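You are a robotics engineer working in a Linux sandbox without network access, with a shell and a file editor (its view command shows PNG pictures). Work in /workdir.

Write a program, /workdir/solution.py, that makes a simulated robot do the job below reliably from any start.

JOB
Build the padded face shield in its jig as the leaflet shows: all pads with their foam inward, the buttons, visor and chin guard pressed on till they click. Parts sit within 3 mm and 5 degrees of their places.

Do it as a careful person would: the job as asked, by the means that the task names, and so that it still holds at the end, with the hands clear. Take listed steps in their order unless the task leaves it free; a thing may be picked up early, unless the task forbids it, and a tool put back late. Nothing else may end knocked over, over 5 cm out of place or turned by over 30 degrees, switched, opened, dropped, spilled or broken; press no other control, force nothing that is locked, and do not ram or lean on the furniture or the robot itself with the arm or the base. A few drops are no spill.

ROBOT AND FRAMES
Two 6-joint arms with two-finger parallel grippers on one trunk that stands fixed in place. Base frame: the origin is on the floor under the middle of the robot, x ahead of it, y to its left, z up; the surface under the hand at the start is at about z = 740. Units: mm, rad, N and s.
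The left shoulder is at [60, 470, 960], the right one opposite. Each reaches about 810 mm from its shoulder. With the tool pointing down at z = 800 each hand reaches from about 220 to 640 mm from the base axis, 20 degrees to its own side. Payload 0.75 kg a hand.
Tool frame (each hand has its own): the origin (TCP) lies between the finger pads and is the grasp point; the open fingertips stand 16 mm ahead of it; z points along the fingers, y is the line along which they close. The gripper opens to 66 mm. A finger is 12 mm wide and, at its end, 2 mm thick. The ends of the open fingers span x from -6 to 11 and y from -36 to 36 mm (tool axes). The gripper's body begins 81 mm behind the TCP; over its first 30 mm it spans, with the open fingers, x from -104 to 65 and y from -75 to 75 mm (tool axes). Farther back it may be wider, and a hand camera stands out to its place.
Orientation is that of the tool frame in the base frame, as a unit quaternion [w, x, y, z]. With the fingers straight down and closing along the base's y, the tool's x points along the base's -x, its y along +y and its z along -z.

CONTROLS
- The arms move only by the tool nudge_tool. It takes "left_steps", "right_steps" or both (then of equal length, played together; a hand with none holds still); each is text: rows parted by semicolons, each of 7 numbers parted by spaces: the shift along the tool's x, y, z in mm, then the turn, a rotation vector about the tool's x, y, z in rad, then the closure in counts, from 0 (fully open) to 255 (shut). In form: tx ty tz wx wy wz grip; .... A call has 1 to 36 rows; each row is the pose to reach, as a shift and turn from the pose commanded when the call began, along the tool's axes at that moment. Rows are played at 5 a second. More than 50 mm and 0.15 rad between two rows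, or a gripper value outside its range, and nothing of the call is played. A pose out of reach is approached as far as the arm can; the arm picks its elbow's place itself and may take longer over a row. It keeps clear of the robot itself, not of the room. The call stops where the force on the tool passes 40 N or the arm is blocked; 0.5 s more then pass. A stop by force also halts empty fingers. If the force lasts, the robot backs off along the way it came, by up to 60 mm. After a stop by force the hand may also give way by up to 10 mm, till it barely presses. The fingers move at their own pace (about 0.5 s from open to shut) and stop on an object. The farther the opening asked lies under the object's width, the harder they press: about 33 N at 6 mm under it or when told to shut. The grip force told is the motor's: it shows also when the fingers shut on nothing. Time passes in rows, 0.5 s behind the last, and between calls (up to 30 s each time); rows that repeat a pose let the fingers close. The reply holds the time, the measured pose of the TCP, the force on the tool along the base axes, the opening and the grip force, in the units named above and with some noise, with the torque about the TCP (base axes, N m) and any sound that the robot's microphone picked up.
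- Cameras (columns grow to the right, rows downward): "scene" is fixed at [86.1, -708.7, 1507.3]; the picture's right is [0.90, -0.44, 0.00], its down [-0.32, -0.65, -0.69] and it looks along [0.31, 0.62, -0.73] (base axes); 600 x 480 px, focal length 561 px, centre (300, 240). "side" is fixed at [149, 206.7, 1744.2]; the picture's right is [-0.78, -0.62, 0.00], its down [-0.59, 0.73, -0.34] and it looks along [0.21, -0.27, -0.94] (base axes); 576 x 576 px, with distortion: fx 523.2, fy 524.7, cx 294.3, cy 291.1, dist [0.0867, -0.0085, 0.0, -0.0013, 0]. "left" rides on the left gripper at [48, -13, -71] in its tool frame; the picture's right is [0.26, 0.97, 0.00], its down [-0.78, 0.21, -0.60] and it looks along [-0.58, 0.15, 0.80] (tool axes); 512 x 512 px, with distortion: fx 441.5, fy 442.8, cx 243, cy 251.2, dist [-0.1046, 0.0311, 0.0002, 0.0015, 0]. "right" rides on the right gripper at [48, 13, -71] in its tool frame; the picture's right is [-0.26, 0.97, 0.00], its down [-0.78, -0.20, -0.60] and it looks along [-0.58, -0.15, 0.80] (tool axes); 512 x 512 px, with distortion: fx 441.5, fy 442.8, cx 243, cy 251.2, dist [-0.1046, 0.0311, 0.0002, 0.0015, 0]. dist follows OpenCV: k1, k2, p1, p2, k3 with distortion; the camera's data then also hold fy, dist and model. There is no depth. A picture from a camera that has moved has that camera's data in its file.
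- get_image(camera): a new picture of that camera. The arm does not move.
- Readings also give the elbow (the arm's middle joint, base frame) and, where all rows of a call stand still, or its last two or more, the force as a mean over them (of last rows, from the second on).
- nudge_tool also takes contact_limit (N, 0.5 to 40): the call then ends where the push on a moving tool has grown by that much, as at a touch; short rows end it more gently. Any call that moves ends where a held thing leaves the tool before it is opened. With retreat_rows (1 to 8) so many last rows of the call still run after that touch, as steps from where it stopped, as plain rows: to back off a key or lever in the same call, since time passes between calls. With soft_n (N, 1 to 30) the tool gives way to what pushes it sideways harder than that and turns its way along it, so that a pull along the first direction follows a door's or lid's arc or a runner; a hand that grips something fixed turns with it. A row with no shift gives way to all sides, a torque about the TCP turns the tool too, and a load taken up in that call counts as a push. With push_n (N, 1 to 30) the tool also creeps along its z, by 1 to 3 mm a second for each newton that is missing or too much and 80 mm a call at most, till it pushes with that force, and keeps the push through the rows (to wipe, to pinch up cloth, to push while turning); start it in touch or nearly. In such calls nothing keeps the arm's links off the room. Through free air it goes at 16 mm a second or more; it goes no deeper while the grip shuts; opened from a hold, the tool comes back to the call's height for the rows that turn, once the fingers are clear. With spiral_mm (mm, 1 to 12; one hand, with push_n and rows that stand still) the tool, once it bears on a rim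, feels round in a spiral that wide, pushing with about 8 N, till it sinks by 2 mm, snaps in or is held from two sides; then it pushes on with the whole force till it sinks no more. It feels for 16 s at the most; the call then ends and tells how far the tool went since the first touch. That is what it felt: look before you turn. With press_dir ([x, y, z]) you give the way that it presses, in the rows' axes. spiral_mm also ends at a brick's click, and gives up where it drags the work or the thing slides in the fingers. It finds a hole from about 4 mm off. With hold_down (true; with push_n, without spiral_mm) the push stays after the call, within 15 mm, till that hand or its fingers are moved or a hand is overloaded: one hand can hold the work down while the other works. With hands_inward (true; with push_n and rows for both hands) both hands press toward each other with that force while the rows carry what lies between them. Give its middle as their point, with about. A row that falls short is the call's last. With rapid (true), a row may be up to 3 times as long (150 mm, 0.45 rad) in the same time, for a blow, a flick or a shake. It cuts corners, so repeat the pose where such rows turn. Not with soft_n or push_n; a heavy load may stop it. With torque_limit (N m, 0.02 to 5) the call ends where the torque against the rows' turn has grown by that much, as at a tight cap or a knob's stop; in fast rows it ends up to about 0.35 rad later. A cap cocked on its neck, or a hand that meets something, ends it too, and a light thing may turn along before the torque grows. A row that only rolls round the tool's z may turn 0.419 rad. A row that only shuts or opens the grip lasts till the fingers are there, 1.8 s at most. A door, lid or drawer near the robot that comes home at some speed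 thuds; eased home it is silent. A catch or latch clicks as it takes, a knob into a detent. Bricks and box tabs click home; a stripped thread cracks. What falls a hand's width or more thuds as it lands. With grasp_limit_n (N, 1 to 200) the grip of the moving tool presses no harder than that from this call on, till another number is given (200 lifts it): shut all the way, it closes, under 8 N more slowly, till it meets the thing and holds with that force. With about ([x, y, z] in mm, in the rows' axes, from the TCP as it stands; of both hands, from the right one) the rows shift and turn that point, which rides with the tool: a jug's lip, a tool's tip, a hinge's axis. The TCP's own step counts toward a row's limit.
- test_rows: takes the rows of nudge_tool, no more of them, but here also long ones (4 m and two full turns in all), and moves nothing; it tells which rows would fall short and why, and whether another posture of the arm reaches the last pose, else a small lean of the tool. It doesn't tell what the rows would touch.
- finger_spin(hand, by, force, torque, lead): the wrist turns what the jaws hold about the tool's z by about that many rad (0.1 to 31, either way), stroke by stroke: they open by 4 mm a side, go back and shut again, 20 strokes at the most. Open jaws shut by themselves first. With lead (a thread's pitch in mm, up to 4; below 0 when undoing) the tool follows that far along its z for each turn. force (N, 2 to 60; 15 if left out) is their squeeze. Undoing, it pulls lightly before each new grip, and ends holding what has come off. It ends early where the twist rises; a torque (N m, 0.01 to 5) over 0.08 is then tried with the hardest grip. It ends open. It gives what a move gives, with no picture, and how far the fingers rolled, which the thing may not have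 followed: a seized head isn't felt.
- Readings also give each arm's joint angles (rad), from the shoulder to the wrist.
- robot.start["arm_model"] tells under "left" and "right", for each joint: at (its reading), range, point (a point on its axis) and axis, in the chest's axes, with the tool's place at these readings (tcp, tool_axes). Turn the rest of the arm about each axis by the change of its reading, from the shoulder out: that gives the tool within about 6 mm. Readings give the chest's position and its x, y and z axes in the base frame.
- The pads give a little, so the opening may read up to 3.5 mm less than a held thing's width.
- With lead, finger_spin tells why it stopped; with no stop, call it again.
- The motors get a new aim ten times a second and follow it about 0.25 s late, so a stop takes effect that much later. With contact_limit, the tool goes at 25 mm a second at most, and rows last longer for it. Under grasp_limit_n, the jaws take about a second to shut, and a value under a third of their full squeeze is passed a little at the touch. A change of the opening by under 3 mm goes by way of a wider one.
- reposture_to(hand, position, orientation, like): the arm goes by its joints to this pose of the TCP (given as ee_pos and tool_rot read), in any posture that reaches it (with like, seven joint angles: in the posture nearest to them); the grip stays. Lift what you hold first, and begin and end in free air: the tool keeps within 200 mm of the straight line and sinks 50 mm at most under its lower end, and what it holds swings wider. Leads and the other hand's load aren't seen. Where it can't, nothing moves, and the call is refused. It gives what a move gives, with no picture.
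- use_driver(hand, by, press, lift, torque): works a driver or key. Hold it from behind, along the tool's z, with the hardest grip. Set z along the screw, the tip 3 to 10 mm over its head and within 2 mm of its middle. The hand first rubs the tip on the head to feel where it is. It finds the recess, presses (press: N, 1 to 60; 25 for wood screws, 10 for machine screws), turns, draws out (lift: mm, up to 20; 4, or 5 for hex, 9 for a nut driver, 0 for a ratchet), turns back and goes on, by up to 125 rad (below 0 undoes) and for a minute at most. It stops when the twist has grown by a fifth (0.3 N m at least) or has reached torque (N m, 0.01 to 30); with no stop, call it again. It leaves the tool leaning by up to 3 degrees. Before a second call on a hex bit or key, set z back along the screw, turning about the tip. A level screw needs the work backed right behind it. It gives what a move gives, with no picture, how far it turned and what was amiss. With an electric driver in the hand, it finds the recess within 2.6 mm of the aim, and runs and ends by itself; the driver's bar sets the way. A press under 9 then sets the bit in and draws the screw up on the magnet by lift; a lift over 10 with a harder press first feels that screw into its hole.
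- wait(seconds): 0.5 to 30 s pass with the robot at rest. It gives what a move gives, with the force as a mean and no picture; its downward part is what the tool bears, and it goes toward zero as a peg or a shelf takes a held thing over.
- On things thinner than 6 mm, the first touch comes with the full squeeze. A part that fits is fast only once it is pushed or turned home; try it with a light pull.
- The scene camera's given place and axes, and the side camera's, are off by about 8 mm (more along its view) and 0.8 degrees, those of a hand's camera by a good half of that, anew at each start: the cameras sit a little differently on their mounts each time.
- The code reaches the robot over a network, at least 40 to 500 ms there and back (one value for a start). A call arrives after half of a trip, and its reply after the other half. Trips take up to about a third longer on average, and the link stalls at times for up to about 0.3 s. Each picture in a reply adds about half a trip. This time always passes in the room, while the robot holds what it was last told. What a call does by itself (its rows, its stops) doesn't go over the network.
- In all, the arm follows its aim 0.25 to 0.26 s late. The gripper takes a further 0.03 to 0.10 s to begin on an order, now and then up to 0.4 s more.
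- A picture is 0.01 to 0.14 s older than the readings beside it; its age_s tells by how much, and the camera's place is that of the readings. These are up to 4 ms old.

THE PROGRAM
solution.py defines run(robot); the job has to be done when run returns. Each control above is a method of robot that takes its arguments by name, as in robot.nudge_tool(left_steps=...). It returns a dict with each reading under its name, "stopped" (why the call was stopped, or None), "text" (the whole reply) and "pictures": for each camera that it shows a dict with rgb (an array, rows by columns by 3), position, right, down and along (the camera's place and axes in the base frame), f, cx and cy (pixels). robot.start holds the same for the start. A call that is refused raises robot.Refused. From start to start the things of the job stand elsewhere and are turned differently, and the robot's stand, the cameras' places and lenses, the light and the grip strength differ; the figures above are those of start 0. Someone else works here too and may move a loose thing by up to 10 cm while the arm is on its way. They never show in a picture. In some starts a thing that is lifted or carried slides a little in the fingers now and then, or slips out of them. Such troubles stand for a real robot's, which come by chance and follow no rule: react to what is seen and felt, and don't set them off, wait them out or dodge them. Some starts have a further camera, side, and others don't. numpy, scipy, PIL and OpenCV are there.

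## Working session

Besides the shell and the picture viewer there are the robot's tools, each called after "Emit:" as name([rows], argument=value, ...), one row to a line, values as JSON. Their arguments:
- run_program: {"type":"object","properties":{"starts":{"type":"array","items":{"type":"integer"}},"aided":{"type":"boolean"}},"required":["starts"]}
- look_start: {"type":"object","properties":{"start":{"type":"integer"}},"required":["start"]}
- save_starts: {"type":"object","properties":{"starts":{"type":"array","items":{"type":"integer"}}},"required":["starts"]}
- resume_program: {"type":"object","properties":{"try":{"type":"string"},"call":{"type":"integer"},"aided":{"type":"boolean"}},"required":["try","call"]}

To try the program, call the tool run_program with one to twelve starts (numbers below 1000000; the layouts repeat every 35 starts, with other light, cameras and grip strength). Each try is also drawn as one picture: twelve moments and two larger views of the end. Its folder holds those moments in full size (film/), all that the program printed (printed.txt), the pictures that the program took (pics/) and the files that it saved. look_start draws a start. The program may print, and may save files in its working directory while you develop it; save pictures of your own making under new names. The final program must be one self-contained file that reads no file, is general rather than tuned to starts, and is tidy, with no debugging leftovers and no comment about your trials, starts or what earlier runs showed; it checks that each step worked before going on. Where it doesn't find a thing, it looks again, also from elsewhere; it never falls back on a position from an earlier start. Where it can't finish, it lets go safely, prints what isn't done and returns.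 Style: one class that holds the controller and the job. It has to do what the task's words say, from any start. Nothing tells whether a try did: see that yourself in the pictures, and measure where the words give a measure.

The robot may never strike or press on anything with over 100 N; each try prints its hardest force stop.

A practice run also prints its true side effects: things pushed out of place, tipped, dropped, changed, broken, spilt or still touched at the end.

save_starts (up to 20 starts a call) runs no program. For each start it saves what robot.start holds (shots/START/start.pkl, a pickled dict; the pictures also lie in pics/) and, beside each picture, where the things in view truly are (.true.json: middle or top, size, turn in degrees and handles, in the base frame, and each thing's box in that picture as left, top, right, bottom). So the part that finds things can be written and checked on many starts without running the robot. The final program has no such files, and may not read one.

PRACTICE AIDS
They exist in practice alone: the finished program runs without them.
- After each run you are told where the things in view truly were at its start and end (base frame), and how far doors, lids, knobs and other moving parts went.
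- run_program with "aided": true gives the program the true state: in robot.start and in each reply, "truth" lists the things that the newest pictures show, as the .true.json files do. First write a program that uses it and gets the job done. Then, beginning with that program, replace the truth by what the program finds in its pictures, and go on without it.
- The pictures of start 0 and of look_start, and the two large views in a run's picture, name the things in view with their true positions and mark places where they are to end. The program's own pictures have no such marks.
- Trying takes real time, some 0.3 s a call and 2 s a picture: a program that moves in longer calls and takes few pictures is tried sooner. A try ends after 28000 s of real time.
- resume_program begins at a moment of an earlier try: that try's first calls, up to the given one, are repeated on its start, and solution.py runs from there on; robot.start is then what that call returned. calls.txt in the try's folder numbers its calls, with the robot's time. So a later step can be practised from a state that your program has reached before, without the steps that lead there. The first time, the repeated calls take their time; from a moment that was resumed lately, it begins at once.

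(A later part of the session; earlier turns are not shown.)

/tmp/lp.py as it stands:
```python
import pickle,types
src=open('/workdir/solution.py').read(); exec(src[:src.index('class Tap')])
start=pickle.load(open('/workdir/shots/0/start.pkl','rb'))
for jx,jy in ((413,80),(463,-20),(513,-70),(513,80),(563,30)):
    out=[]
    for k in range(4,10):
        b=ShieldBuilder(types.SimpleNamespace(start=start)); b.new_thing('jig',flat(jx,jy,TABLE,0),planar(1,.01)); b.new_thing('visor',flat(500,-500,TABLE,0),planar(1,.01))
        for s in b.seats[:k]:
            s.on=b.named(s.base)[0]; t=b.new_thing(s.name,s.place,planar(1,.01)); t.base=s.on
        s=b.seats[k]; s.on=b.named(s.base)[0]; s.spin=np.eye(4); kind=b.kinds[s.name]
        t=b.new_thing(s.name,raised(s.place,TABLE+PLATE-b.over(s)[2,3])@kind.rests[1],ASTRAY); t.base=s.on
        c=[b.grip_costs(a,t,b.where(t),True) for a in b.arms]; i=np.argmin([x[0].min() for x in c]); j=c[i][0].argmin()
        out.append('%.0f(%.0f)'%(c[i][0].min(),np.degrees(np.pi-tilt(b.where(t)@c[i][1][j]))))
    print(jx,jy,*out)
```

```bash
cd /workdir; cat src/h_plan.py src/h_survey.py src/i_hand.py src/z_run.py
```

```text
    # ------------------------------------------------------------ choosing hand and grip

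    def grip_costs(self, arm, thing, place, taking):
        """How awkward it is to take or leave a part at this place, with each of its grips.

        Gives the costs, infinite for what cannot be done, and the tool's poses in the part's frame.
        """
        grips = thing.kind.grips
        cloud = self.obstacles(arm, without=thing, arms=False)
        cloud = np.vstack([cloud, carry(place, thing.solid.cloud)])
        openings = grips.opening if taking else grips.width + RELEASES[0] - 1
        tools = grips.tools if taking else grips.tools[:grips.square]
        joints, costs = self.postures(arm, raised(place @ tools, APPROACH))
        costs = costs.max(0)
        costs[grips.square:] += grips.skew_cost
        ground = carry(place, thing.solid.hull.corners)[:, 2].min()
        costs[carry(place @ tools, FINGER_END)[..., 2].min(-1) < ground + 0.5] = np.inf
        for opening in np.unique(openings):
            some = np.isfinite(costs) & (openings == opening)
            if some.any():
                rooms = self.room(arm, joints[:, some].reshape(-1, 6), opening, cloud)
                fingers, bulk = (room.reshape(len(APPROACH), -1).min(0) for room in rooms)
                costs[some] += np.where((fingers > 0.5) & (bulk > 4),
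                                        2 / (fingers + 1e-9) + (12 / (bulk + 1e-9)) ** 2, np.inf)
        return costs.min(0) + grips.cost / 2, tools[costs.argmin(0), np.arange(len(openings))]

    def effort(self, thing, place, taking):
        """The cost of the best hand and grip at this place; high but finite where there is none."""
        return min(HOPELESS, *(self.grip_costs(arm, thing, place, taking)[0].min() for arm in self.arms))

    def plan(self, thing, start, end):
        """The best way to carry a part from one pose to another in one grip."""
        grips, plans = thing.kind.grips, []
        for arm in self.arms:
            taking, taken = self.grip_costs(arm, thing, start, True)
            leaving, left = self.grip_costs(arm, thing, end, False)
            best = np.argmin(taking + leaving + self.setbacks * self.chance.random(len(taking)))
            plans.append(Record(cost=(taking + leaving)[best], arm=arm, taken=taken[best],
                                held=grips.tools[0, best], width=grips.width[best],
                                opening=grips.opening[best],
                                spin=left[best] @ inverse(grips.tools[0, best])))
        return min(plans, key=lambda plan: plan.cost)

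    def destination(self, name, seat=None):
        """Where a part of this name, or the one in this seat, is to lie in the end."""
        if name == "jig":
            return self.where(self.named("jig")[0])
        seat = seat or next(seat for seat in self.seats if seat.name == name)
        return self.destination(seat.base) @ seat.place

    def best_cant(self, thing, seat):
        """The least cant with which a hand can put the part in its seat at ease."""
        return min(seat.cants, key=lambda cant: 15 * tilt(cant) + self.effort(
            thing, self.destination(seat.name, seat) @ cant, False))

    @contextlib.contextmanager
    def supposing(self, thing, place):
        """Plans are made meanwhile as if a loose thing stood at this place."""
        kept, thing.place = thing.place, place @ inverse(twist(self.state[thing.slot]))
        yield
        thing.place = kept

    def free_places(self, thing):
        """Poses on the bare table where a part may be set down, and how far other things are."""
        cells, bare = MAP[:, :, 0], np.pad(self.tops[1:-1, 1:-1] == TABLE, 1)
        spots = cells[::2, ::2][bare[::2, ::2] & (cells[::2, ::2, 0] < 660)]
        places = flat(*spots.T[..., None], np.arange(12) * np.pi / 6).reshape(-1, 4, 4)
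        places = places @ pose(-thing.solid.middles.mean(0) * (1, 1, 0))
        others = [carry(self.where(other), other.solid.cloud) for other in self.things
                  if other is not thing] + [carry(self.destination("jig"), PLATE_GRID)]
        points = carry(places, thinned(thing.solid.cloud * (1, 1, 0), 15))[..., :2]
        edge, gap = (cKDTree(thinned(cloud[:, :2], 5)).query(points)[0].min(1)
                     for cloud in (cells[~bare], np.vstack(others)))
        free = (edge > 29) & (gap > 29)
        return places[free], gap[free]

    def stopover(self, thing, end, penalty=None):
        """The best place to set a part down and take it anew on its way, and what that costs."""
        start, grips, (places, gaps) = self.where(thing), thing.kind.grips, self.free_places(thing)
        totals = (0.002 * norm(places[:, None, :3, 3] - [start[:3, 3], end[:3, 3]]).sum(1)
                  + (20 if penalty else 2) * np.maximum(1 - gaps / 200, 0) ** 2)
        for place, taking in ((start, True), (end, False)):
            legs = []
            for arm in self.arms:
                costs = self.grip_costs(arm, thing, place, taking)[0]
                some = np.argsort(costs)[:10]
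                tools = places[:, None, None] @ grips.tools[:grips.square:2, some]
                legs.append((self.postures(arm, tools)[1] + costs[some] + grips.cost[some] / 2).min((1, 2)))
            totals = totals + np.min(legs, 0)
        options = []
        for _ in range(40):
            if len(options) < 6 and np.isfinite(totals).any():
                place = places[np.argmin(totals)]
                totals[norm((places - place)[:, :2, ::3] * (80, 1)).max(1) < 50] = np.inf
                cost = self.plan(thing, start, place).cost + self.plan(thing, place, end).cost
                if np.isfinite(cost):
                    options.append((cost + (penalty(place) if penalty else 0), place))
        return min(options, key=lambda option: option[0], default=(np.inf, None))

    def clearing(self, thing, seat):
        """A move that has to come before this step, as a part and its new place, or None.

        The visor is tall. On the table it may bar the way to a part or a seat, and on the frame
        it may bar the way to the chin guard.
        """
        visor, guards = self.named("visor")[0], self.named("chin guard")
        if visor.base or thing is visor and not guards:
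            return None
        wanted, seated = guards[0] if thing is visor else thing, self.destination("visor")

        def effort(visor_place, place=self.where(wanted)):
            with self.supposing(visor, visor_place):
                return self.effort(wanted, place, True) + (
                    0 if thing is visor else self.effort(thing, self.over(seat), False))

        bearable = effort(shift(0, 0, 0)) + AWKWARD / 2
        if thing is visor and effort(seated) < bearable:
            return None
        if effort(self.where(visor)) > bearable:
            mover, place = visor, self.stopover(visor, seated, effort)[1]
        elif thing is visor:
            mover, place = wanted, self.stopover(wanted, self.destination(wanted.name),
                                                 lambda place: effort(seated, place))[1]
        else:
            return None
        return (mover, place) if place is not None and mover.stopovers < MOST_STOPOVERS else None

    # ------------------------------------------------------------ finding things

    def has_gone(self, arm, thing):
        """Whether the picture shows the ground where a thing which could not be tracked should be."""
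        paint, chart = PAINTS.index(thing.kind.paint), read_chart(arm.view, self.bodies(arm))
        own = draw([(thing.solid, inverse(self.eye(arm)) @ self.where(thing))]) == paint
        sight = own & chart.clear & (chart.expected == paint)
        bare = (chart.shows[WOOD] | chart.shows[BOARD]) & ~chart.shows[paint]
        if sight.sum() <= 0.3 * own.sum() or bare[sight].mean() < 0.25:
            return False
        return not self.refind(arm, thing, planar(3, 0.05)) and bare[sight].mean() > 0.45

    def add(self, arm, name, place, unseen):
        """Takes in a thing that was sighted, in the stead of an unseen one that it must be."""
        reach = 45 if len(self.named(name)) < self.kinds[name].count else np.inf
        gaps = [(norm((self.where(thing) - place)[:3, 3]), index)
                for index, thing in enumerate(unseen) if thing.name == name]
        if gaps and min(gaps)[0] < reach:
            self.forget(unseen.pop(min(gaps)[1]))
        if len(self.named(name)) < self.kinds[name].count:
            if name in self.fallen:
                thing = self.new_thing(name, place, 4 * ASTRAY)
            else:
                thing = self.new_thing(name, flat(*place[:2, 3], TABLE, heading(place)), planar(100, 0.5))
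            if not self.track(arm, thing, search=SEARCH):
                self.forget(thing)

    def scan(self, arm):
        """Takes a picture, forgets what has gone, finds what is new, and maps the free table."""
        things = sorted(self.things, key=lambda thing: -thing.kind.area)
        unseen = []
        for thing, seen in zip(things, self.look(arm, *things)):
            if not (seen or thing.fitted or thing.holder or thing.name == "jig"):
                if seen is False and self.has_gone(arm, thing):
                    self.forget(thing)
                else:
                    unseen.append(thing)
        for name, kind in self.kinds.items():
            if len(self.named(name)) < kind.count or name in (thing.name for thing in unseen):
                bodies, rests = self.bodies(arm), kind.rests[:None if name in self.fallen else 1]
                for place, sure in sightings(arm.view, read_chart(arm.view, bodies), kind,
                                             self.eye(arm), bodies, rests):
                    if sure:
                        self.add(arm, name, place, unseen)
                    else:
                        self.leads[name] = carry(place, kind.solid.middles).mean(0)[:2]
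            if not self.named("jig"):
                return
        cells = np.clip(chart_cells(carry(inverse(self.eye(arm)), MAP)), 0, SIDE - 1)
        free = read_chart(arm.view, self.bodies(arm)).free[cells[..., 0], cells[..., 1]]
        self.tops = np.minimum(self.tops, np.where(free, MAP[..., 2], np.inf).min(2))
        self.clutter = clutter_points(self.tops)

    def overlook(self, arm, target, distance):
        """Scans the table round a point, from a place where the camera has not been lately."""
        self.park(self.other(arm))
        joints, costs = self.viewpoints(arm, (*target, TABLE), distance * np.array([1, 1.15, 1.35]),
                                        (0.1, 0.35, 0.6))
        eyes = self.eye(arm, joints)
        costs = (costs + 6 * (np.pi - tilt(eyes)) ** 2 + 0.2 * norm(joints - arm.joints)
                 + 0.01 * norm(eyes[:, :3, 3] - (*target, TABLE)))
        for eye in arm.stations[-8:]:
            costs += 3 * np.exp(-(norm(eyes[:, :3, 3] - eye) / 120) ** 2)
        arm.opening = OPEN
        if any(self.travel(arm, self.tool(arm, joints[i])) for i in np.argsort(costs)[:4]):
            arm.stations.append(self.eye(arm)[:3, 3])
            self.scan(arm)
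            if not arm.mounted:
                self.find_mount(arm)

    def nearer_arm(self, target):
        return self.arms[int(target[1] < 0)]

    def missing(self):
        return [name for name, kind in self.kinds.items() if len(self.named(name)) < kind.count]

    def search(self, names):
        """Follows its leads, and looks the table over, till all things of these names are found."""
        near = next((self.leads[name] for name in names if name in self.leads), RASTER.mean(0))
        spots = list(RASTER[np.argsort(norm(RASTER - near))])
        for view in itertools.count():
            wanted = [name for name in self.missing() if name in names]
            if not (wanted and spots):
                return
            leads = [name for name in wanted if name in self.leads]
            target = self.leads.pop(leads[0]) if leads and view % 4 < 3 else spots.pop(0)
            self.overlook(self.nearer_arm(target), target, 360)

    def search_seat(self, seat):
        """Looks whether a part that fell over its seat has landed in it, or tipped over beside it."""
        thing = self.new_thing(seat.name, seat.place, ASTRAY)
        beside = raised(seat.place, TABLE + PLATE - self.over(seat)[2, 3])
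        for landing in [seat.place] + [beside @ rest for rest in thing.kind.rests[1:]]:
            self.anchor(thing, landing, base=seat.on)
            self.loosen(thing, ASTRAY)
            seen = 0
            for arm in 2 * self.arms:
                if self.watch(arm, thing, seat.on):
                    self.look(arm, seat.on)
                    seen += bool(self.track(arm, thing, tries=24, share=0.75))
            if seen > 2:
                return
        self.forget(thing)

    def survey(self):
        """Finds the jig, learns on it how both arms are off, and finds the parts."""
        for arm in self.arms:
            if not arm.stations:
                self.find_mount(arm)
                self.reset_aim(arm)
        self.search(["jig"])
        require(self.named("jig"), "the jig is not found")
        middle = self.middle(self.named("jig")[0])
        for arm, spots in zip(self.arms, (QUARTERS[4:], QUARTERS[:4])):
            for target, distance in [(middle, 380), (middle, 280)] + [(spot, 380) for spot in spots]:
                self.overlook(arm, target, distance)
        self.search(self.kinds)
        self.surveyed = True

    # ------------------------------------------------------------ taking and putting

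    def go(self, arm, goal):
        require(self.travel(arm, goal), f"the {arm.name} arm has no free way")

    def park(self, arm):
        goal = flat(300, -450 * arm.side, 1050) @ turn(1, np.pi)
        if norm((self.tool(arm) - goal)[:3, 3]) > 50:
            arm.opening = OPEN
            self.go(arm, goal)

    def rise(self, arm, height):
        self.step(arm, self.postures(arm, raised(self.tool(arm), height))[0] - arm.joints)
        if not arm.aim_known:
            self.reset_aim(arm)

    def pick(self, thing, plan):
        arm, taken = plan.arm, plan.taken
        self.park(self.other(arm))
        opening = arm.opening = self.roomiest(arm, self.postures(arm, self.where(thing) @ taken)[0],
                                              plan.opening + WIDER)
        self.go(arm, raised(self.where(thing) @ taken, 40))
        for heights in ((), (20, 10, 4, 0), (0,)):
            for height in heights:
                self.settle(arm, raised(self.where(thing) @ taken, height), FINGERTIPS[None, :3, 3],
                            tolerance=1.0, rounds=3 if height > 5 else 2)
                require(arm.push < BEARING, f"the fingers have landed on the {thing.name}")
            self.loosen(thing, planar(1, 0.02) / (1 + 2 * len(heights)))
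            require(self.look(arm, thing) != [False] or not self.has_gone(arm, thing),
                    f"the {thing.name} is not where it was")
            off = untwist(inverse(taken) @ inverse(self.where(thing)) @ self.tool(arm))
            if abs(off[:3]).max() < 2.5:
                break
        self.fingers(arm, SHUT)
        arm.least_gap = plan.width / 2 - 1
        if not arm.least_gap < arm.gap < plan.width + 2:
            self.fingers(arm, opening)
            raise RuntimeError(f"the fingers have missed the {thing.name}")
        self.anchor(thing, inverse(plan.held @ twist(off * (1, 0, 1, 0, 1, 0))), holder=arm)
        self.loosen(thing, (0.7, 0.7, 0.7, 0.02, 0.04, 0.02), plan.held @ FINGERTIPS)

    def lift(self, thing):
        self.rise(thing.holder, 30)
        self.look(thing.holder, thing)

    def hold(self, thing):
        """The tool's pose in the frame of the part that it holds."""
        return inverse(self.where(thing)) @ self.tool(thing.holder)

    def carrying(self, thing, place):
        """The goal and the keys for the tool that bring the part in its fingers to a place."""
        hold = self.hold(thing)
        return place @ hold, carry(inverse(hold), thing.kind.keys)

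    def bring(self, thing, place):
        goal = self.carrying(thing, place)[0]
        require(np.isfinite(self.postures(thing.holder, goal)[1]), f"the {thing.name} is held amiss")
        self.go(thing.holder, goal)
        self.loosen(thing, JOLT, self.hold(thing) @ FINGERTIPS)

    def over(self, seat, height=0):
        return raised(self.where(seat.on) @ seat.place @ seat.spin, height)

    def offsets(self, thing, place):
        """How far the part's keys lie from where they would with the part at this place."""
        return carry(self.where(thing), thing.kind.keys) - carry(place, thing.kind.keys)

    def height(self, thing, place):
        return self.offsets(thing, place)[:, 2].mean()

    def lower(self, thing, place, floor, most):
        """Lowers the part to this height over a place. Where it sticks, it pushes harder and harder.

        Ends at a snap, or where the most force does not help.
        """
        arm, push, snaps = thing.holder, 0, self.snaps
        while push <= most and self.snaps == snaps and (before := self.height(thing, place)) > floor:
            goal = raised(place, max(before - 3.5, floor - 1.5))
            self.step(arm, self.correction(arm, *self.carrying(thing, goal))[0], push)
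            sunk = before - self.height(thing, place)
            push = 0 if sunk > 2.5 else push + 3 * (sunk < 1)

    def see_load(self, arm, thing, *others):
        """Looks at a held part, and searches the picture for it if it has slid in the fingers."""
        seen = self.look(arm, *others, thing)
        if seen[-1] is False:
            seen[-1] = self.refind(arm, thing, SLIDE, self.hold(thing) @ FINGERTIPS)
        return all(seen)

    def let_go(self, thing, base=None):
        arm = thing.holder
        self.step(arm, np.zeros(6), 1.5)
        place = self.where(thing)
        self.anchor(thing, inverse(self.where(base)) @ place if base
                    else flat(*place[:2, 3], TABLE, heading(place)), base=base)
        self.loosen(thing, (1, 1, 2, 0.02, 0.02, 0.02) if base else planar(2, 0.04))
        self.fingers(arm, self.roomiest(arm, arm.joints, arm.gap + RELEASES))
        self.rise(arm, 35)

    def set_down(self, thing, place):
        arm = thing.holder
        self.bring(thing, raised(place, 35))
        self.see_load(arm, thing)
        self.settle(arm, *self.carrying(thing, raised(place, 12)), 1.0, 3)
        self.lower(thing, place, -3, 3)
        self.let_go(thing)

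    def line_up(self, thing, seat):
        """Holds the part over its seat, and looks till it is known well enough how it lies there."""
        arm, hover = thing.holder, seat.gate + seat.hover
        watcher = self.other(arm)
        self.bring(thing, self.over(seat, hover))
        self.loosen(seat.on, planar(0.5, 0.005) / 2)
        sure = self.see_load(arm, thing, seat.on)
        for views in range(5):
            if abs(self.offsets(thing, self.over(seat, hover))).max() > 6:
                self.bring(thing, self.over(seat, hover))
            watched = self.watch(watcher, thing, seat.on) and self.see_load(watcher, thing, seat.on)
            sure = sure or watched
            doubt = sideways_doubt(thing.kind.keys, self.relation(thing, seat.on)[1])
            if (watched and doubt < seat.doubt * (1 + views / 4)
                    and abs(self.offsets(thing, self.over(seat, hover))).max() < 10):
                return
        require(sure and doubt < 3 * seat.doubt, f"the {thing.name} cannot be lined up")

    def jostle(self, base):
        """Allows for the play of a fitted part that has been pushed on, and of those under it."""
        while base.base:
            self.loosen(base, planar(0.6, 0.006))
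            base = base.base

    def is_in(self, thing, seat):
        """Whether the part has passed the gate of its seat."""
        offsets = self.offsets(thing, self.over(seat))
        return abs(offsets[:, :2]).max() < 6 and -8 < offsets[:, 2].mean() < seat.inside

    def enter(self, thing, seat):
        """Takes the part through the gate. Where it sticks, it looks again, then tries beside."""
        arm, snaps = thing.holder, self.snaps
        for attempt, aside in enumerate(seat.entry @ ASIDE):
            if attempt in (0, 1, 5):
                self.line_up(thing, seat)
            for above in (9, 3.5):
                if self.height(thing, self.over(seat)) > seat.gate + above - 3:
                    self.settle(arm, *self.carrying(thing, self.over(seat, seat.gate + above) @ aside),
                                0.8, 3)
            self.look(arm, seat.on, thing)
            self.look(self.other(arm), seat.on, thing)
            self.settle(arm, *self.carrying(thing, self.over(seat, seat.gate + 2) @ aside), rounds=5)
            self.lower(thing, self.over(seat) @ aside, seat.inside - 1, 3)
            if self.snaps == snaps and self.height(thing, self.over(seat)) < seat.gate - 3:
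                self.lower(thing, self.over(seat), seat.inside - 1, 3)
            if self.snaps > snaps or self.is_in(thing, seat):
                return
            self.jostle(seat.on)
            self.rise(arm, max(4, seat.gate + 2 - self.height(thing, self.over(seat))))
        raise RuntimeError(f"the {thing.name} does not go in")

    def press(self, thing, seat):
        """Pushes a part that has passed the gate all the way home."""
        self.lower(thing, self.over(seat), -4 if seat.snap else -1, seat.snap or 3)
        for along in seat.rubs:
            height = self.height(thing, self.over(seat))
            if abs(along) <= seat.rubs[0] or height > 1.2:
                goal = self.over(seat, height - 2) @ shift(along, 0, 0)
                self.step(thing.holder, self.correction(thing.holder, *self.carrying(thing, goal))[0], 3)

    def put(self, thing, seat):
        """Fits the held part and lets go of it. Tells whether it snapped on.

        A part that is in its seat already is only pressed again, unless that has failed before.
        """
        arm, snaps = thing.holder, self.snaps
        seat.tries += 1
        try:
            if seat.tries % 3 == 0 or not self.is_in(thing, seat):
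                self.lift(thing)
                self.enter(thing, seat)
            if self.snaps == snaps:
                self.press(thing, seat)
        except RuntimeError:
            if self.snaps == snaps and (self.has_dropped(arm) or not self.is_in(thing, seat)):
                raise
        self.let_go(thing, seat.on)
        self.jostle(seat.on)
        return self.snaps > snaps


def run(robot):
    ShieldBuilder(robot).build()
```

```bash
cd /workdir; cat src/d_arm.py src/e_vision.py src/f_find.py
```

```text
# ---------------------------------------------------------------- the arms

UPPER_ARM, FOREARM, HAND = np.array([60.0, 0.0, 300.0]), 300.0, 200.0
FULL_REACH = 601.0                # of the wrist from the shoulder
FINGERTIPS = shift(3, 0, 13)      # where the fingers bear on a part, in the tool frame
FINGER_END = np.array([(-1.85, 0, 16), (8.15, 0, 16)])
CLOSURES = ((0, 10, 19, 35, 50, 66), (255, 220, 180, 120, 60, 0))   # opening against counts
OPEN, SHUT = 66.0, 0.0
SHELF = (183.0, 833.0)            # x and z of the front edge of the robot's body
PEDESTAL = (1155.0, 0.42)         # height of the tip, and slope, of a cone round an arm's foot
JOINT_LIMITS = np.array([3.05, 1.22, 2.9, 3.05, 2.19, 3.05])
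STIFFNESS = np.array([200, 330, 300, 30, 45, 15]) * 1000.0          # N mm per rad

# What the filter holds for an arm, and how far each entry may be off.
OFFSETS, SAG, BASE, FLANGE, DRIFT, MOUNT = (slice(a, b) for a, b in itertools.pairwise(
    (0, 6, 9, 15, 21, 27, 33)))
DRIFT_SPREAD = np.repeat((0.7, 0.004), 3)
ARM_SPREAD = np.r_[[0.04] * 6, [0.012] * 3, np.repeat((3, 0.006, 1.5, 0.01), 3), DRIFT_SPREAD,
                   3.2, 3.2, 6.5, [0.005] * 3]


def shoulder(side):
    """Side is -1 for the left arm and 1 for the right."""
    return np.array([60.0, -470.0 * side, 960.0])


def forward(side, joints):
    """The poses of the forearm (at the wrist) and of the tool."""
    waist, lift, elbow, roll, pitch, spin = np.moveaxis(joints, -1, 0)
    forearm = (pose(shoulder(side)) @ turn(2, side * waist) @ turn(1, lift) @ pose(UPPER_ARM)
               @ turn(1, elbow) @ shift(0, 0, FOREARM))
    wrist = turn(2, side * roll) @ turn(1, pitch) @ turn(2, side * spin)
    return forearm, forearm @ wrist @ shift(0, 0, HAND)


def wrist_from_shoulder(side, tools):
    return tools[..., :3, 3] - HAND * tools[..., :3, 2] - shoulder(side)


def backward(side, tools):
    """The joints for tool poses; one out of reach is approached as far as it can be."""
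    wrist = wrist_from_shoulder(side, tools)
    far, upper = np.clip(norm(wrist), 60, FULL_REACH), norm(UPPER_ARM)
    crook = np.arctan2(UPPER_ARM[0], UPPER_ARM[2])
    waist = np.arctan2(wrist[..., 1], wrist[..., 0])
    lift = (np.arctan2(norm(wrist[..., :2]), wrist[..., 2]) - crook
            - np.arccos((upper ** 2 + far ** 2 - FOREARM ** 2) / (2 * upper * far)))
    elbow = crook + np.arccos((far ** 2 - upper ** 2 - FOREARM ** 2) / (2 * upper * FOREARM))
    rest = inverse(turn(2, waist) @ turn(1, lift + elbow)) @ tools
    return np.stack([side * waist, lift, elbow, side * np.arctan2(rest[..., 1, 2], rest[..., 0, 2]),
                     tilt(rest), side * np.arctan2(rest[..., 2, 1], -rest[..., 2, 0])], -1)


def levers(joints):
    """How hard the arm's own weight turns each joint."""
    lift, elbow, pitch = joints[..., 1], joints[..., 2], joints[..., 4]
    hand = np.sin(lift + elbow + pitch)
    fore = np.sin(lift + elbow) + 0.4 * hand
    return np.stack([np.sin(lift + 0.2) + 0.7 * fore, fore, hand], -1) @ np.eye(6)[[1, 2, 4]]


def joint_errors(errors, joints):
    """How far the true joints lie from their readings: offsets, and sag under the arm's weight."""
    return errors[..., OFFSETS] + errors[..., SAG] @ np.eye(6)[[1, 2, 4]] * levers(joints)


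def droop(joints):
    """How far each joint would rest from its aim if it had no friction."""
    hanging = np.sin(joints[1] + joints[2]) * np.sin(joints[3]) * np.sin(joints[4])
    return np.array([0, 2 + 14 * levers(joints)[1], 8, -10 * hanging, 0, 0]) / 1000


def stiction(joints):
    """How far short of that friction lets each joint stop."""
    return np.array([2.8, 3.3 + 9.8 * abs(levers(joints)[1]), 7, 2, 3.4, 2]) / 1000


def aim_for(joints, change):
    """The aim that turns the joints by this much, against their friction and the arm's weight."""
    band = stiction(joints + change)
    share = np.interp(abs(change) / band, (0, 0.016, 0.075, 0.2, 0.6, 2), (0, 0.48, 0.68, 0.8, 0.92, 1))
    return joints + change + np.sign(change) * share * band - droop(joints + change)


def give(side, joints, force):
    """How far beyond their places the joints must aim for the fingertips to exert this force."""
    tips = (forward(side, joints + 1e-4 * np.eye(7, 6, -1))[1] @ FINGERTIPS)[:, :3, 3]
    return (tips[1:] - tips[0]) / 1e-4 @ force / STIFFNESS


def strain(side, tools, joints):
    """How awkward each posture is; infinite where the arm should not go."""
    far = norm(wrist_from_shoulder(side, tools))
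    waist, lift, elbow, roll, pitch, spin = np.moveaxis(joints, -1, 0)
    allowed = ((far < 598) & (abs(waist) < 1.9) & (lift > -1.5) & (lift < 1.215) & (elbow < 2.7)
               & (abs(roll) < 1.6) & (pitch > 0.3) & (pitch < 2.1) & (abs(spin) < 2.92))
    cost = ((np.maximum(far - 560, 0) / 32) ** 2 + (np.maximum(0.8 - pitch, 0) / 0.4) ** 2
            + (np.maximum(lift - 1.13, 0) / 0.035) ** 2 + (roll / 1.5) ** 2
            + (np.maximum(abs(spin) - 2.6, 0) / 0.3) ** 2)
    return np.where(allowed, cost, np.inf)


def room_to_body(side, tools):
    """How far the hand stays from the robot's own body, which the arm would not come nearer to."""
    points, (tip, slope) = carry(tools, HAND_CLOUD), PEDESTAL
    cone = norm((points - shoulder(side))[..., :2]) - slope * (tip - points[..., 2].clip(SHELF[1]))
    return np.minimum((points[..., ::2] - SHELF).max(-1) + 8, cone).min(-1)


def finger_pieces(opening, margin=0.0):
    """The two fingers, each a wedge."""
    sections = ((16, (-1.85 - margin, 8.15 + margin), (0, 1.6 + margin / 2)),
                (-60, (-28.1 - margin, 23.6 + margin), (7, 33.85 + margin)))
    return mirrored([np.array([(x, opening / 2 + y, z) for z, xs, ys in sections
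                               for x in xs for y in ys])])


@functools.lru_cache(maxsize=None)
def fingers_solid(opening):
    return solid(1.5, finger=finger_pieces(opening))


@functools.lru_cache(maxsize=None)
def finger_shapes(opening):
    return [convex(piece) for piece in finger_pieces(opening, 1.5)]


HAND_SHAPES = [convex(block(*corners)) for corners in (
    ((-104, -35, -111), (65, 35, -81)), ((-35, -75, -111), (40, 75, -62)),
    ((38, -28, -81), (60, 28, -62)), ((-60, -50, -230), (45, 50, -111)))]
FOREARM_SHAPE = convex(block((-35, -45, -FOREARM), (35, 45, 20)))
HAND_CLOUD = np.vstack([hull_edges(shape.corners, 20)[:, 0]
                        for shape in HAND_SHAPES + finger_shapes(OPEN)])
HAND_SOLID = solid(50, finger=[shape.corners for shape in HAND_SHAPES])
FOREARM_SOLID = solid(50, finger=[FOREARM_SHAPE.corners])
FOREARM_CLOUD = hull_edges(FOREARM_SHAPE.corners, 25)[:, 0]


# ---------------------------------------------------------------- fitting models to pictures

def tones(rgb):
    """Two colour ratios and the brightness, as logarithms: light and shade change them little."""
    red, green, blue = np.moveaxis(np.log(rgb + 12), -1, 0)
    return np.stack([red - green, blue - green, 0.3 * green], -1)


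def tone_steps():
    """The step in tone where one paint shows against another; none where such edges mislead."""
    steps = TONES[:, None] - TONES
    steps[:, FINGER] = steps[WHITE, [BLACK, WOOD]] = steps[BLACK, WHITE] = steps[GLASS] = 0
    steps[GLASS, [WOOD, BOARD]] = (-0.11, 0.08, -0.08)
    return steps


TONES = tones(np.array(list(COLOURS.values()), float))
TONE_STEPS = tone_steps()
BLOOM = 0.3                       # pixels by which a whole outline may look too wide or too narrow
SURPRISE = 40                     # the squared number of deviations by which a fit may be off


def read_view(picture, wood=TONES[WOOD]):
    """Wood: the tone in which this camera has last seen the table."""
    rgb = picture["rgb"].astype("f4")
    return Record(rgb=rgb, wood=wood, tones=tones(cv2.GaussianBlur(rgb, (0, 0), 1.2)),
                  size=np.array(rgb.shape[1::-1]), centre=np.array([picture["cx"], picture["cy"]]),
                  focal=np.array([picture["f"], picture.get("fy", picture["f"])]),
                  lens=np.array(picture.get("dist", [0] * 5), float))


def pixels(view, xy):
    """Where rays (x, y, 1) of the camera fall in its picture."""
    x, y = xy[..., 0], xy[..., 1]
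    k1, k2, p1, p2, k3 = view.lens
    square = np.minimum(x * x + y * y, 1.5)
    gain = 1 + square * (k1 + square * (k2 + square * k3))
    return view.centre + view.focal * np.stack(
        [x * gain + 2 * p1 * x * y + p2 * (square + 2 * x * x),
         y * gain + 2 * p2 * x * y + p1 * (square + 2 * y * y)], -1)


def project(view, points, border=4):
    """The rays to points of the camera's frame, and which of them lie in the picture."""
    xy = points[..., :2] / np.maximum(points[..., 2:], 1)
    spots = pixels(view, xy)
    return xy, (points[..., 2] > 15) & ((spots > border) & (spots < view.size - 1 - border)).all(-1)


def rays(xy):
    return np.concatenate([xy, np.ones(xy.shape[:-1] + (1,))], -1)


def sample(image, spots):
    return cv2.remap(image, spots.astype("f4"), None, cv2.INTER_LINEAR,
                     borderMode=cv2.BORDER_REPLICATE)


def outline(view, body, place, others):
    """Points where the body should show against another paint.

    With each come its outward normal in the picture, the step in tone that is expected there, and
    how many pixels it moves along the normal for each entry of a small twist of the body.
    """
    facing = np.einsum("nik,nk->ni", body.faces, body.points - inverse(place)[:3, 3])
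    index = np.flatnonzero(facing[:, 0] * facing[:, 1] < 0)
    points = carry(place, body.points[index])
    xy, inside = project(view, points)
    index, points, xy = index[inside], points[inside], xy[inside]
    planes = np.cross(points, body.ways[index] @ place[:3, :3].T)
    planes *= np.sign(dot(planes, body.faces[index].sum(1) @ place[:3, :3].T))[:, None]
    normals, far, own = unit(planes[:, :2]), points[:, 2], body.edge_paints[index]
    beside = np.vstack([xy + normals * step / view.focal[0] for step in (2, -1, 0.3)])
    depth, paint, owner = (a.reshape(3, -1) for a in cast([(body, place)] + others, rays(beside)))
    steps = TONE_STEPS[own, paint[0]]
    glass = own == GLASS
    grazing = (abs(depth[1] - far) * view.focal[0] / far > 3.5) & ~glass
    keep = (((depth[0] > far - 1.5) | (owner[0] == 0)) & (paint[1] == own) & (owner[1] == 0) & ~grazing
            & (paint[2] == paint[0]) & (depth[2] > far - 3) & (norm(steps) > 0.12))
    pull = np.c_[normals, -dot(normals, xy)] * (view.focal[0] / far[:, None]) @ place[:3, :3]
    slopes = np.c_[pull, np.cross(body.points[index], pull)]
    return Record(xy=xy[keep], normals=normals[keep], slopes=slopes[keep],
                  steps=steps[keep], faint=(glass & (paint[0] != WOOD))[keep])


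def likeness(steps, expected):
    """How much of the expected step in tone there is in each step; little in a far greater one."""
    size = norm(expected)
    return np.minimum(dot(steps, expected) / size ** 2, 3.2 - norm(steps) / size)


def slide(view, line, reach):
    """The shift in the picture, up to the reach, at which the outline fits best."""
    some = slice(None, None, max(1, len(line.xy) // 200))
    spots, normals = pixels(view, line.xy[some]), line.normals[some]
    span = 2.0 * np.arange(-(reach // 2), reach // 2 + 1)
    shifts = grid(span, span).reshape(-1, 2)
    inner, outer = (sample(view.tones, (spots + side * normals)[:, None] + shifts)
                    for side in (-2.5, 2.5))
    score = np.clip(likeness(inner - outer, line.steps[some, None]), -0.3, 0.8).mean(0)
    return shifts[np.argmax(score * (1 - 0.15 * (norm(shifts) / reach) ** 2))]


def find_edges(view, line, reach):
    """How many pixels outside each point of the outline the edge lies, and whether there is one."""
    span = np.arange(-reach - 3, reach + 3.01, 0.5)
    across = line.xy[:, None] + line.normals[:, None] * span[:, None] / view.focal[0]
    profiles = sample(view.rgb, pixels(view, across))
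    level = tones(profiles)
    drops, span = likeness(level[:, 4:-8] - level[:, 8:-4], line.steps[:, None]), span[6:-6]
    best = np.argmax(np.minimum(drops, 1.2) * (1 - 0.4 * (span / (reach + 1)) ** 2), 1)
    rows = np.arange(len(best))
    window = profiles[rows[:, None], best[:, None] + np.arange(13)]
    inner, outer = window[:, :3].mean(1), window[:, -3:].mean(1)
    shading = (9 * np.eye(3) + 0.09 * inner[:, :, None] * inner[:, None]
               + 0.003 * outer[:, :, None] * outer[:, None])
    weights = np.linalg.solve(shading, (outer - inner)[..., None])[..., 0]
    contrast = dot(weights, outer - inner) + 1e-9
    blend = dot(window[:, 2:-2] - inner[:, None], weights[:, None]) / contrast[:, None]
    offsets = span[best] + 0.5 * (0.5 - np.clip(blend, -0.1, 1.1)).sum(1)
    alike = np.minimum(drops[rows, best], likeness(tones(inner) - tones(outer), line.steps))
    return offsets, (alike > 0.2) & (contrast > 30)


def fit(view, body, expected, spread, others, found=np.zeros(6)):
    """Fits a body to the picture's edges, from its expected pose and that pose's covariance.

    Gives the twist found, what the edges tell about it, and the share of the outline that was seen;
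    None where too little of the body is in view.
    """
    line = outline(view, body, expected @ twist(found), others)
    if len(line.xy) < 12:
        return None
    trust = np.linalg.inv(spread + np.diag(np.repeat((1e-4, 1e-8), 3)))
    doubt = np.sqrt(np.percentile(dot(line.slopes @ spread, line.slopes), 90))
    reaches = [r for r in (16, 10, 6) if r < 4 * doubt] + [4, 3, 2]
    if doubt > 2.5:
        moved = line.normals @ slide(view, line, min(3.5 * doubt, 80))
        found = found + np.linalg.solve(9 * trust + line.slopes.T @ line.slopes, line.slopes.T @ moved)
    for reach in reaches:
        if found.any():
            line = outline(view, body, expected @ twist(found), others)
        if len(line.xy) < 12:
            return None
        offsets, seen = find_edges(view, line, reach)
        misfit = offsets
        for width in (reach / 2, reach / 3, max(reach / 5, 0.6)):
            weights = seen / (1 + (misfit / width) ** 2) / max(0.7, reach / 4) ** 2
            common = weights / (weights.sum() + BLOOM ** -2)
            weighted = weights[:, None] * (line.slopes - common @ line.slopes)
            told = weighted.T @ line.slopes
            change = np.linalg.solve(told + trust, weighted.T @ offsets - trust @ found)
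            misfit = offsets - line.slopes @ change
            misfit -= common @ misfit
        found = untwist(twist(found) @ twist(change))
    close, surprise = seen & (abs(misfit) < 1.2), found @ trust @ found
    share = close.sum() / max(12, (close | ~line.faint).sum())
    return Record(twist=found, told=told, pull=(told + trust) @ found, share=share,
                  count=close.sum(), surprise=surprise, line=line,
                  good=bool(share > 0.55 and close.sum() >= 12 and surprise < SURPRISE))


def best_fit(view, body, expected, spread, others, tries):
    """The best of several fits, each but the first begun at a pose drawn from the covariance."""
    starts = np.random.default_rng(0).multivariate_normal(np.zeros(6), spread, tries, method="eigh")
    starts[0] = 0
    fits = filter(None, (fit(view, body, expected, spread, others, start) for start in starts))
    return max(fits, key=lambda found: found.count * found.share ** 2, default=None)


# ---------------------------------------------------------------- finding things in pictures

# The tones in which each paint may show, less the tone of the table's wood.
TONE_RANGES = {"wood": ((-0.25, -0.3, -0.2), (0.15, 0.2, 0.15)),
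               "board": ((-0.3, 0.14, -0.01), (-0.07, 0.5, 0.3)),
               "blue": ((-3, 0.5, -1), (0.3, 2, 0)),
               "green": ((-3, -1.5, -0.5), (-0.22, 0.14, 0.02)),
               "red": ((0.3, -0.6, -0.7), (2, 0.45, -0.03)),
               "yellow": ((-0.2, -2.5, -0.25), (0.15, -0.28, 0.15)),
               "orange": ((0.15, -2.5, -0.4), (0.62, 0.15, 0)),
               "black": ((-0.35, 0, -0.7), (0.1, 0.5, -0.17)),
               "white": ((-0.3, 0.1, -0.05), (-0.06, 0.5, 0.3)),
               "glass": ((-0.28, -0.05, -0.16), (-0.07, 0.35, -0.01))}
PITCH, SIDE = 0.0045, 300         # a chart is a picture drawn anew on a square grid of rays
SEARCH = np.diag(np.square((3, 3, 3, 0.04, 0.04, 0.06)))    # how far a match in it may be off
ZONE = (170, -660), (830, 540)    # the corners of the part of the table that is searched


def chart_rays(low=(0, 0), high=(SIDE, SIDE)):
    return rays((grid(*map(np.arange, low, high)) - SIDE / 2) * PITCH)


def chart_cells(points):
    """Where points of the camera's frame fall in its chart."""
    return np.round(points[..., :2] / np.maximum(points[..., 2:], 30) / PITCH + SIDE / 2).astype(int)


def widened(mask, cells):
    return cv2.dilate(mask.astype("u1"), np.ones((2 * cells + 1,) * 2, "u1")) > 0


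def draw(bodies, low=(0, 0), high=(SIDE, SIDE)):
    """The paint that should show in each cell of a part of the chart."""
    ways = chart_rays(low, high)
    return cast(bodies, ways.reshape(-1, 3))[1].reshape(ways.shape[:2])


def read_chart(view, bodies):
    """Where each paint may show, which cells the robot hides, and what the known bodies explain."""
    xy, inside = project(view, 100 * chart_rays())
    inside[[0, -1]] = inside[:, [0, -1]] = False
    seen = sample(view.tones, pixels(view, xy))
    expected = draw(bodies)
    woody = inside & (expected == WOOD) & (abs(seen - TONES[WOOD]) < (0.17, 0.28, 0.25)).all(-1)
    if woody.mean() > 0.05:
        view.wood = np.median(seen[woody], 0)
    seen = seen - view.wood
    clear = inside & ~widened(expected == FINGER, 3)
    shows = {PAINTS.index(paint): clear & ((seen > low) & (seen < high)).all(-1)
             for paint, (low, high) in TONE_RANGES.items()}
    shows[WOOD] &= ~(shows[BOARD] | shows[BLACK] | shows[GLASS] & ~widened(expected == GLASS, 4))
    explained = shows[WOOD] | clear & widened((expected != WOOD) & (expected != GLASS), 4)
    specks = cv2.medianBlur(explained.astype("u1"), 5) == 0
    return Record(shows=shows, clear=clear, expected=expected, explained=explained,
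                  free=widened(~widened(specks, 7), 6))


def on_level(eye, cells, height):
    """Where the rays through cells of the chart meet a level."""
    ways = rays((np.array(cells) - SIDE / 2) * PITCH) @ eye[:3, :3].T
    return eye[:3, 3] + ways * (height - eye[2, 3]) / np.minimum(ways[..., 2:], -0.1)


def match(evidence, body, eye, place):
    """Shifts a resting body to where it agrees best with the evidence for its paints."""
    seen = inverse(eye) @ place
    corners = chart_cells(carry(seen, body.hull.corners))
    low, high = corners.min(0), corners.max(0) + 1
    paints, reach = draw([(body, seen)], low, high), (high - low).max() // 2
    size, middle = (high - low + 2 * reach)[::-1], (low + high - 1)[::-1] / 2
    scores = sum(cv2.matchTemplate(cv2.getRectSubPix(evidence[paint], size.tolist(), middle.tolist()),
                                   (paints == paint).astype("f4"), cv2.TM_CCORR)
                 / np.sqrt((paints == paint).sum() + 1) for paint in set(body.paints))
    moved = np.array(np.unravel_index(scores.argmax(), scores.shape)) - reach
    ends = on_level(eye, middle[::-1] + np.outer((0, 1), moved), carry(place, body.middles)[:, 2].mean())
    return scores.max(), pose(ends[1] - ends[0]) @ place


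def best_match(evidence, body, eye, middle, rest):
    """The pose of a body that rests so near this point and agrees best with the evidence, scored."""
    centre = inverse(rest) @ pose(carry(rest, body.middles).mean(0) * (1, 1, 0))
    places = flat(*middle, TABLE, np.arange(18) * np.pi / 9) @ inverse(centre)
    for kept, angle in ((4, 0.12), (2, 0.04), (1, 0)):
        best = sorted((match(evidence, body, eye, place) for place in places), key=lambda m: -m[0])
        places = [place @ centre @ turn(2, change) @ inverse(centre)
                  for _, place in best[:kept] for change in (-angle, 0, angle)]
    return best[0]


def blobs(chart, mask, kind, eye):
    """The patches of a mask that lie on the table, free of clutter, and are about a thing's size."""
    _, labels, stats, middles = cv2.connectedComponentsWithStats(cv2.medianBlur(mask.astype("u1"), 3))
    middles = on_level(eye, middles[:, ::-1], TABLE + kind.solid.middles[:, 2].mean())
    sizes = stats[:, cv2.CC_STAT_AREA] * (norm(middles - eye[:3, 3]) * PITCH) ** 2 / kind.area
    inside = ((middles[:, :2] > ZONE[0]) & (middles[:, :2] < ZONE[1])).all(1)
    for label in np.flatnonzero((inside & (sizes > 0.25) & (sizes < 4))[1:]) + 1:
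        blob = labels == label
        ring = widened(blob, 7) & ~widened(blob, 3) & chart.clear
        if chart.explained[ring].sum() > 0.5 * ring.sum():
            yield blob, middles[label, :2]


def sightings(view, chart, kind, eye, others, rests):
    """Poses at which the picture shows things of a kind where none was expected.

    With each comes whether enough of the thing is seen to be sure of it.
    """
    body, paint = kind.solid, PAINTS.index(kind.paint)
    evidence = {p: ((chart.clear & ~widened(chart.expected == p, 3)) * (2 * chart.shows[p] - 1)
                    ).astype("f4") for p in set(body.paints)}
    taken = np.zeros((SIDE, SIDE), bool)
    for blob, middle in blobs(chart, evidence[paint] > 0, kind, eye):
        if taken[blob].any():
            continue
        place = max((best_match(evidence, body, eye, middle, rest) for rest in rests),
                    key=lambda m: m[0])[1]
        found = fit(view, body, inverse(eye) @ place, SEARCH, others)
        if found and found.good:
            place = place @ twist(found.twist)
            shown = draw([(body, inverse(eye) @ place)])
            own, whole = shown == paint, widened(shown != WOOD, 2)
            if (evidence[paint][own] > 0).sum() > 0.55 * chart.clear[own].sum() and whole[blob].mean() > 0.7:
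                taken |= whole
                yield place, found.share > 0.75 and chart.clear[own].mean() > kind.in_view


# ---------------------------------------------------------------- the map of what else stands there

MAP = grid(np.arange(190, 950, 15), np.arange(-700, 560, 15), TABLE + np.arange(0, 281, 20))
ROOF = grid(np.arange(210, 900, 25), np.arange(-690, 520, 25), [TABLE + 165]).reshape(-1, 3)


def clutter_points(tops):
    """Points on whatever may stand on the table, from the levels above which it was seen to be free.

    Things are taken to rise from their near edge no more steeply than the leaflet, which leans back.
    """
    tops = ndimage.grey_closing(ndimage.grey_opening(tops, 2), 3)
    rows = np.arange(len(tops))[:, None]
    behind = rows - np.maximum.accumulate(np.where(tops == TABLE, rows, -1))
    tops = np.minimum(tops, TABLE + np.where(behind > rows, 0, 10 + 26 * behind))
    lowest = ndimage.grey_erosion(tops, 3)
    levels = MAP[..., 2]
    return MAP[(levels > TABLE) & (levels <= tops[..., None]) & (levels > lowest[..., None] - 20)]
```

```bash
cd /workdir; sed -i 's/kind=b.kinds\[s.name\]/kk=b.kinds[s.name]/; s/@kind.rests/@kk.rests/' /tmp/lp.py; tools/mk.sh dev x11; time python3 /tmp/lp.py; cat tools/drop.py; cat tools/mk.sh
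```

```text
413 80 12(41) inf(90) inf(90) 12(41) 17(41) 14(41)
463 -20 12(41) inf(90) inf(90) inf(90) 13(41) 13(41)
513 -70 12(41) inf(90) inf(90) inf(90) 13(41) inf(90)
513 80 12(41) inf(90) inf(90) inf(90) inf(90) 13(41)
563 30 inf(90) inf(90) inf(90) inf(90) inf(90) inf(90)
class Drop(Dev):
    """lets each part fall once, to try the recovery"""
    MODE='lift'; KINDS=None
    def __init__(s,robot):
        super().__init__(robot); s.dropped=set(); s.rng=np.random.default_rng(int(abs(robot.start['left_ee_pos'][0])*10))
    def due(s,thing):
        key=id(s.seat)
        if key in s.dropped or (s.KINDS and thing.name not in s.KINDS) or thing.name!=s.seat.name: return False
        s.dropped.add(key); return True
    def drop(s,thing):
        arm=thing.holder; P=s.where(thing)
        s.fingers(arm,arm.gap+8); arm.least_gap=-9; s.fingers(arm,SHUT); arm.least_gap=np.inf
        T=s.robot.get_image(camera='scene').get('truth',[])
        T=[t for t in T if t['name'] in NAMES and NAMES[t['name']][0]==thing.name]
        t=min(T,key=lambda t:norm(np.array(t['centre'][:2])-P[:2,3]),default={})
        s.say('DROP',thing.name,'from',show(P),{k:v for k,v in t.items() if k not in('name','box')})
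        raise RuntimeError('dropped on purpose')
    def lift(s,thing):
        if s.MODE=='lift' and s.due(thing):
            s.rise(thing.holder,s.rng.uniform(10,35)); s.drop(thing)
        super().lift(thing)
    def bring(s,thing,place):
        if s.MODE=='carry' and s.due(thing):
            arm=thing.holder; here=s.tool(arm); goal=s.carrying(thing,place)[0]; f=s.rng.uniform(0.1,1)
            q=arm.joints+f*(s.postures(arm,goal)[0]-arm.joints)
            for h in (0,30,60,100):
                if s.travel(arm,raised(s.tool(arm,q),h)): break
            s.drop(thing)
        super().bring(thing,place)
Dev0=Dev; Dev=Drop
#!/bin/bash
# usage: mk.sh [dev files...]  -> solution.py
cd /workdir; cat src/[a-y]*.py > solution.py
if [ $# -eq 0 ]; then cat src/z_run.py >> solution.py; else for f in "$@"; do cat tools/$f.py >> solution.py; done; fi
python3 -c "import ast;ast.parse(open('solution.py').read())"
real	0m10.282s
user	0m11.276s
sys	0m0.112s
```

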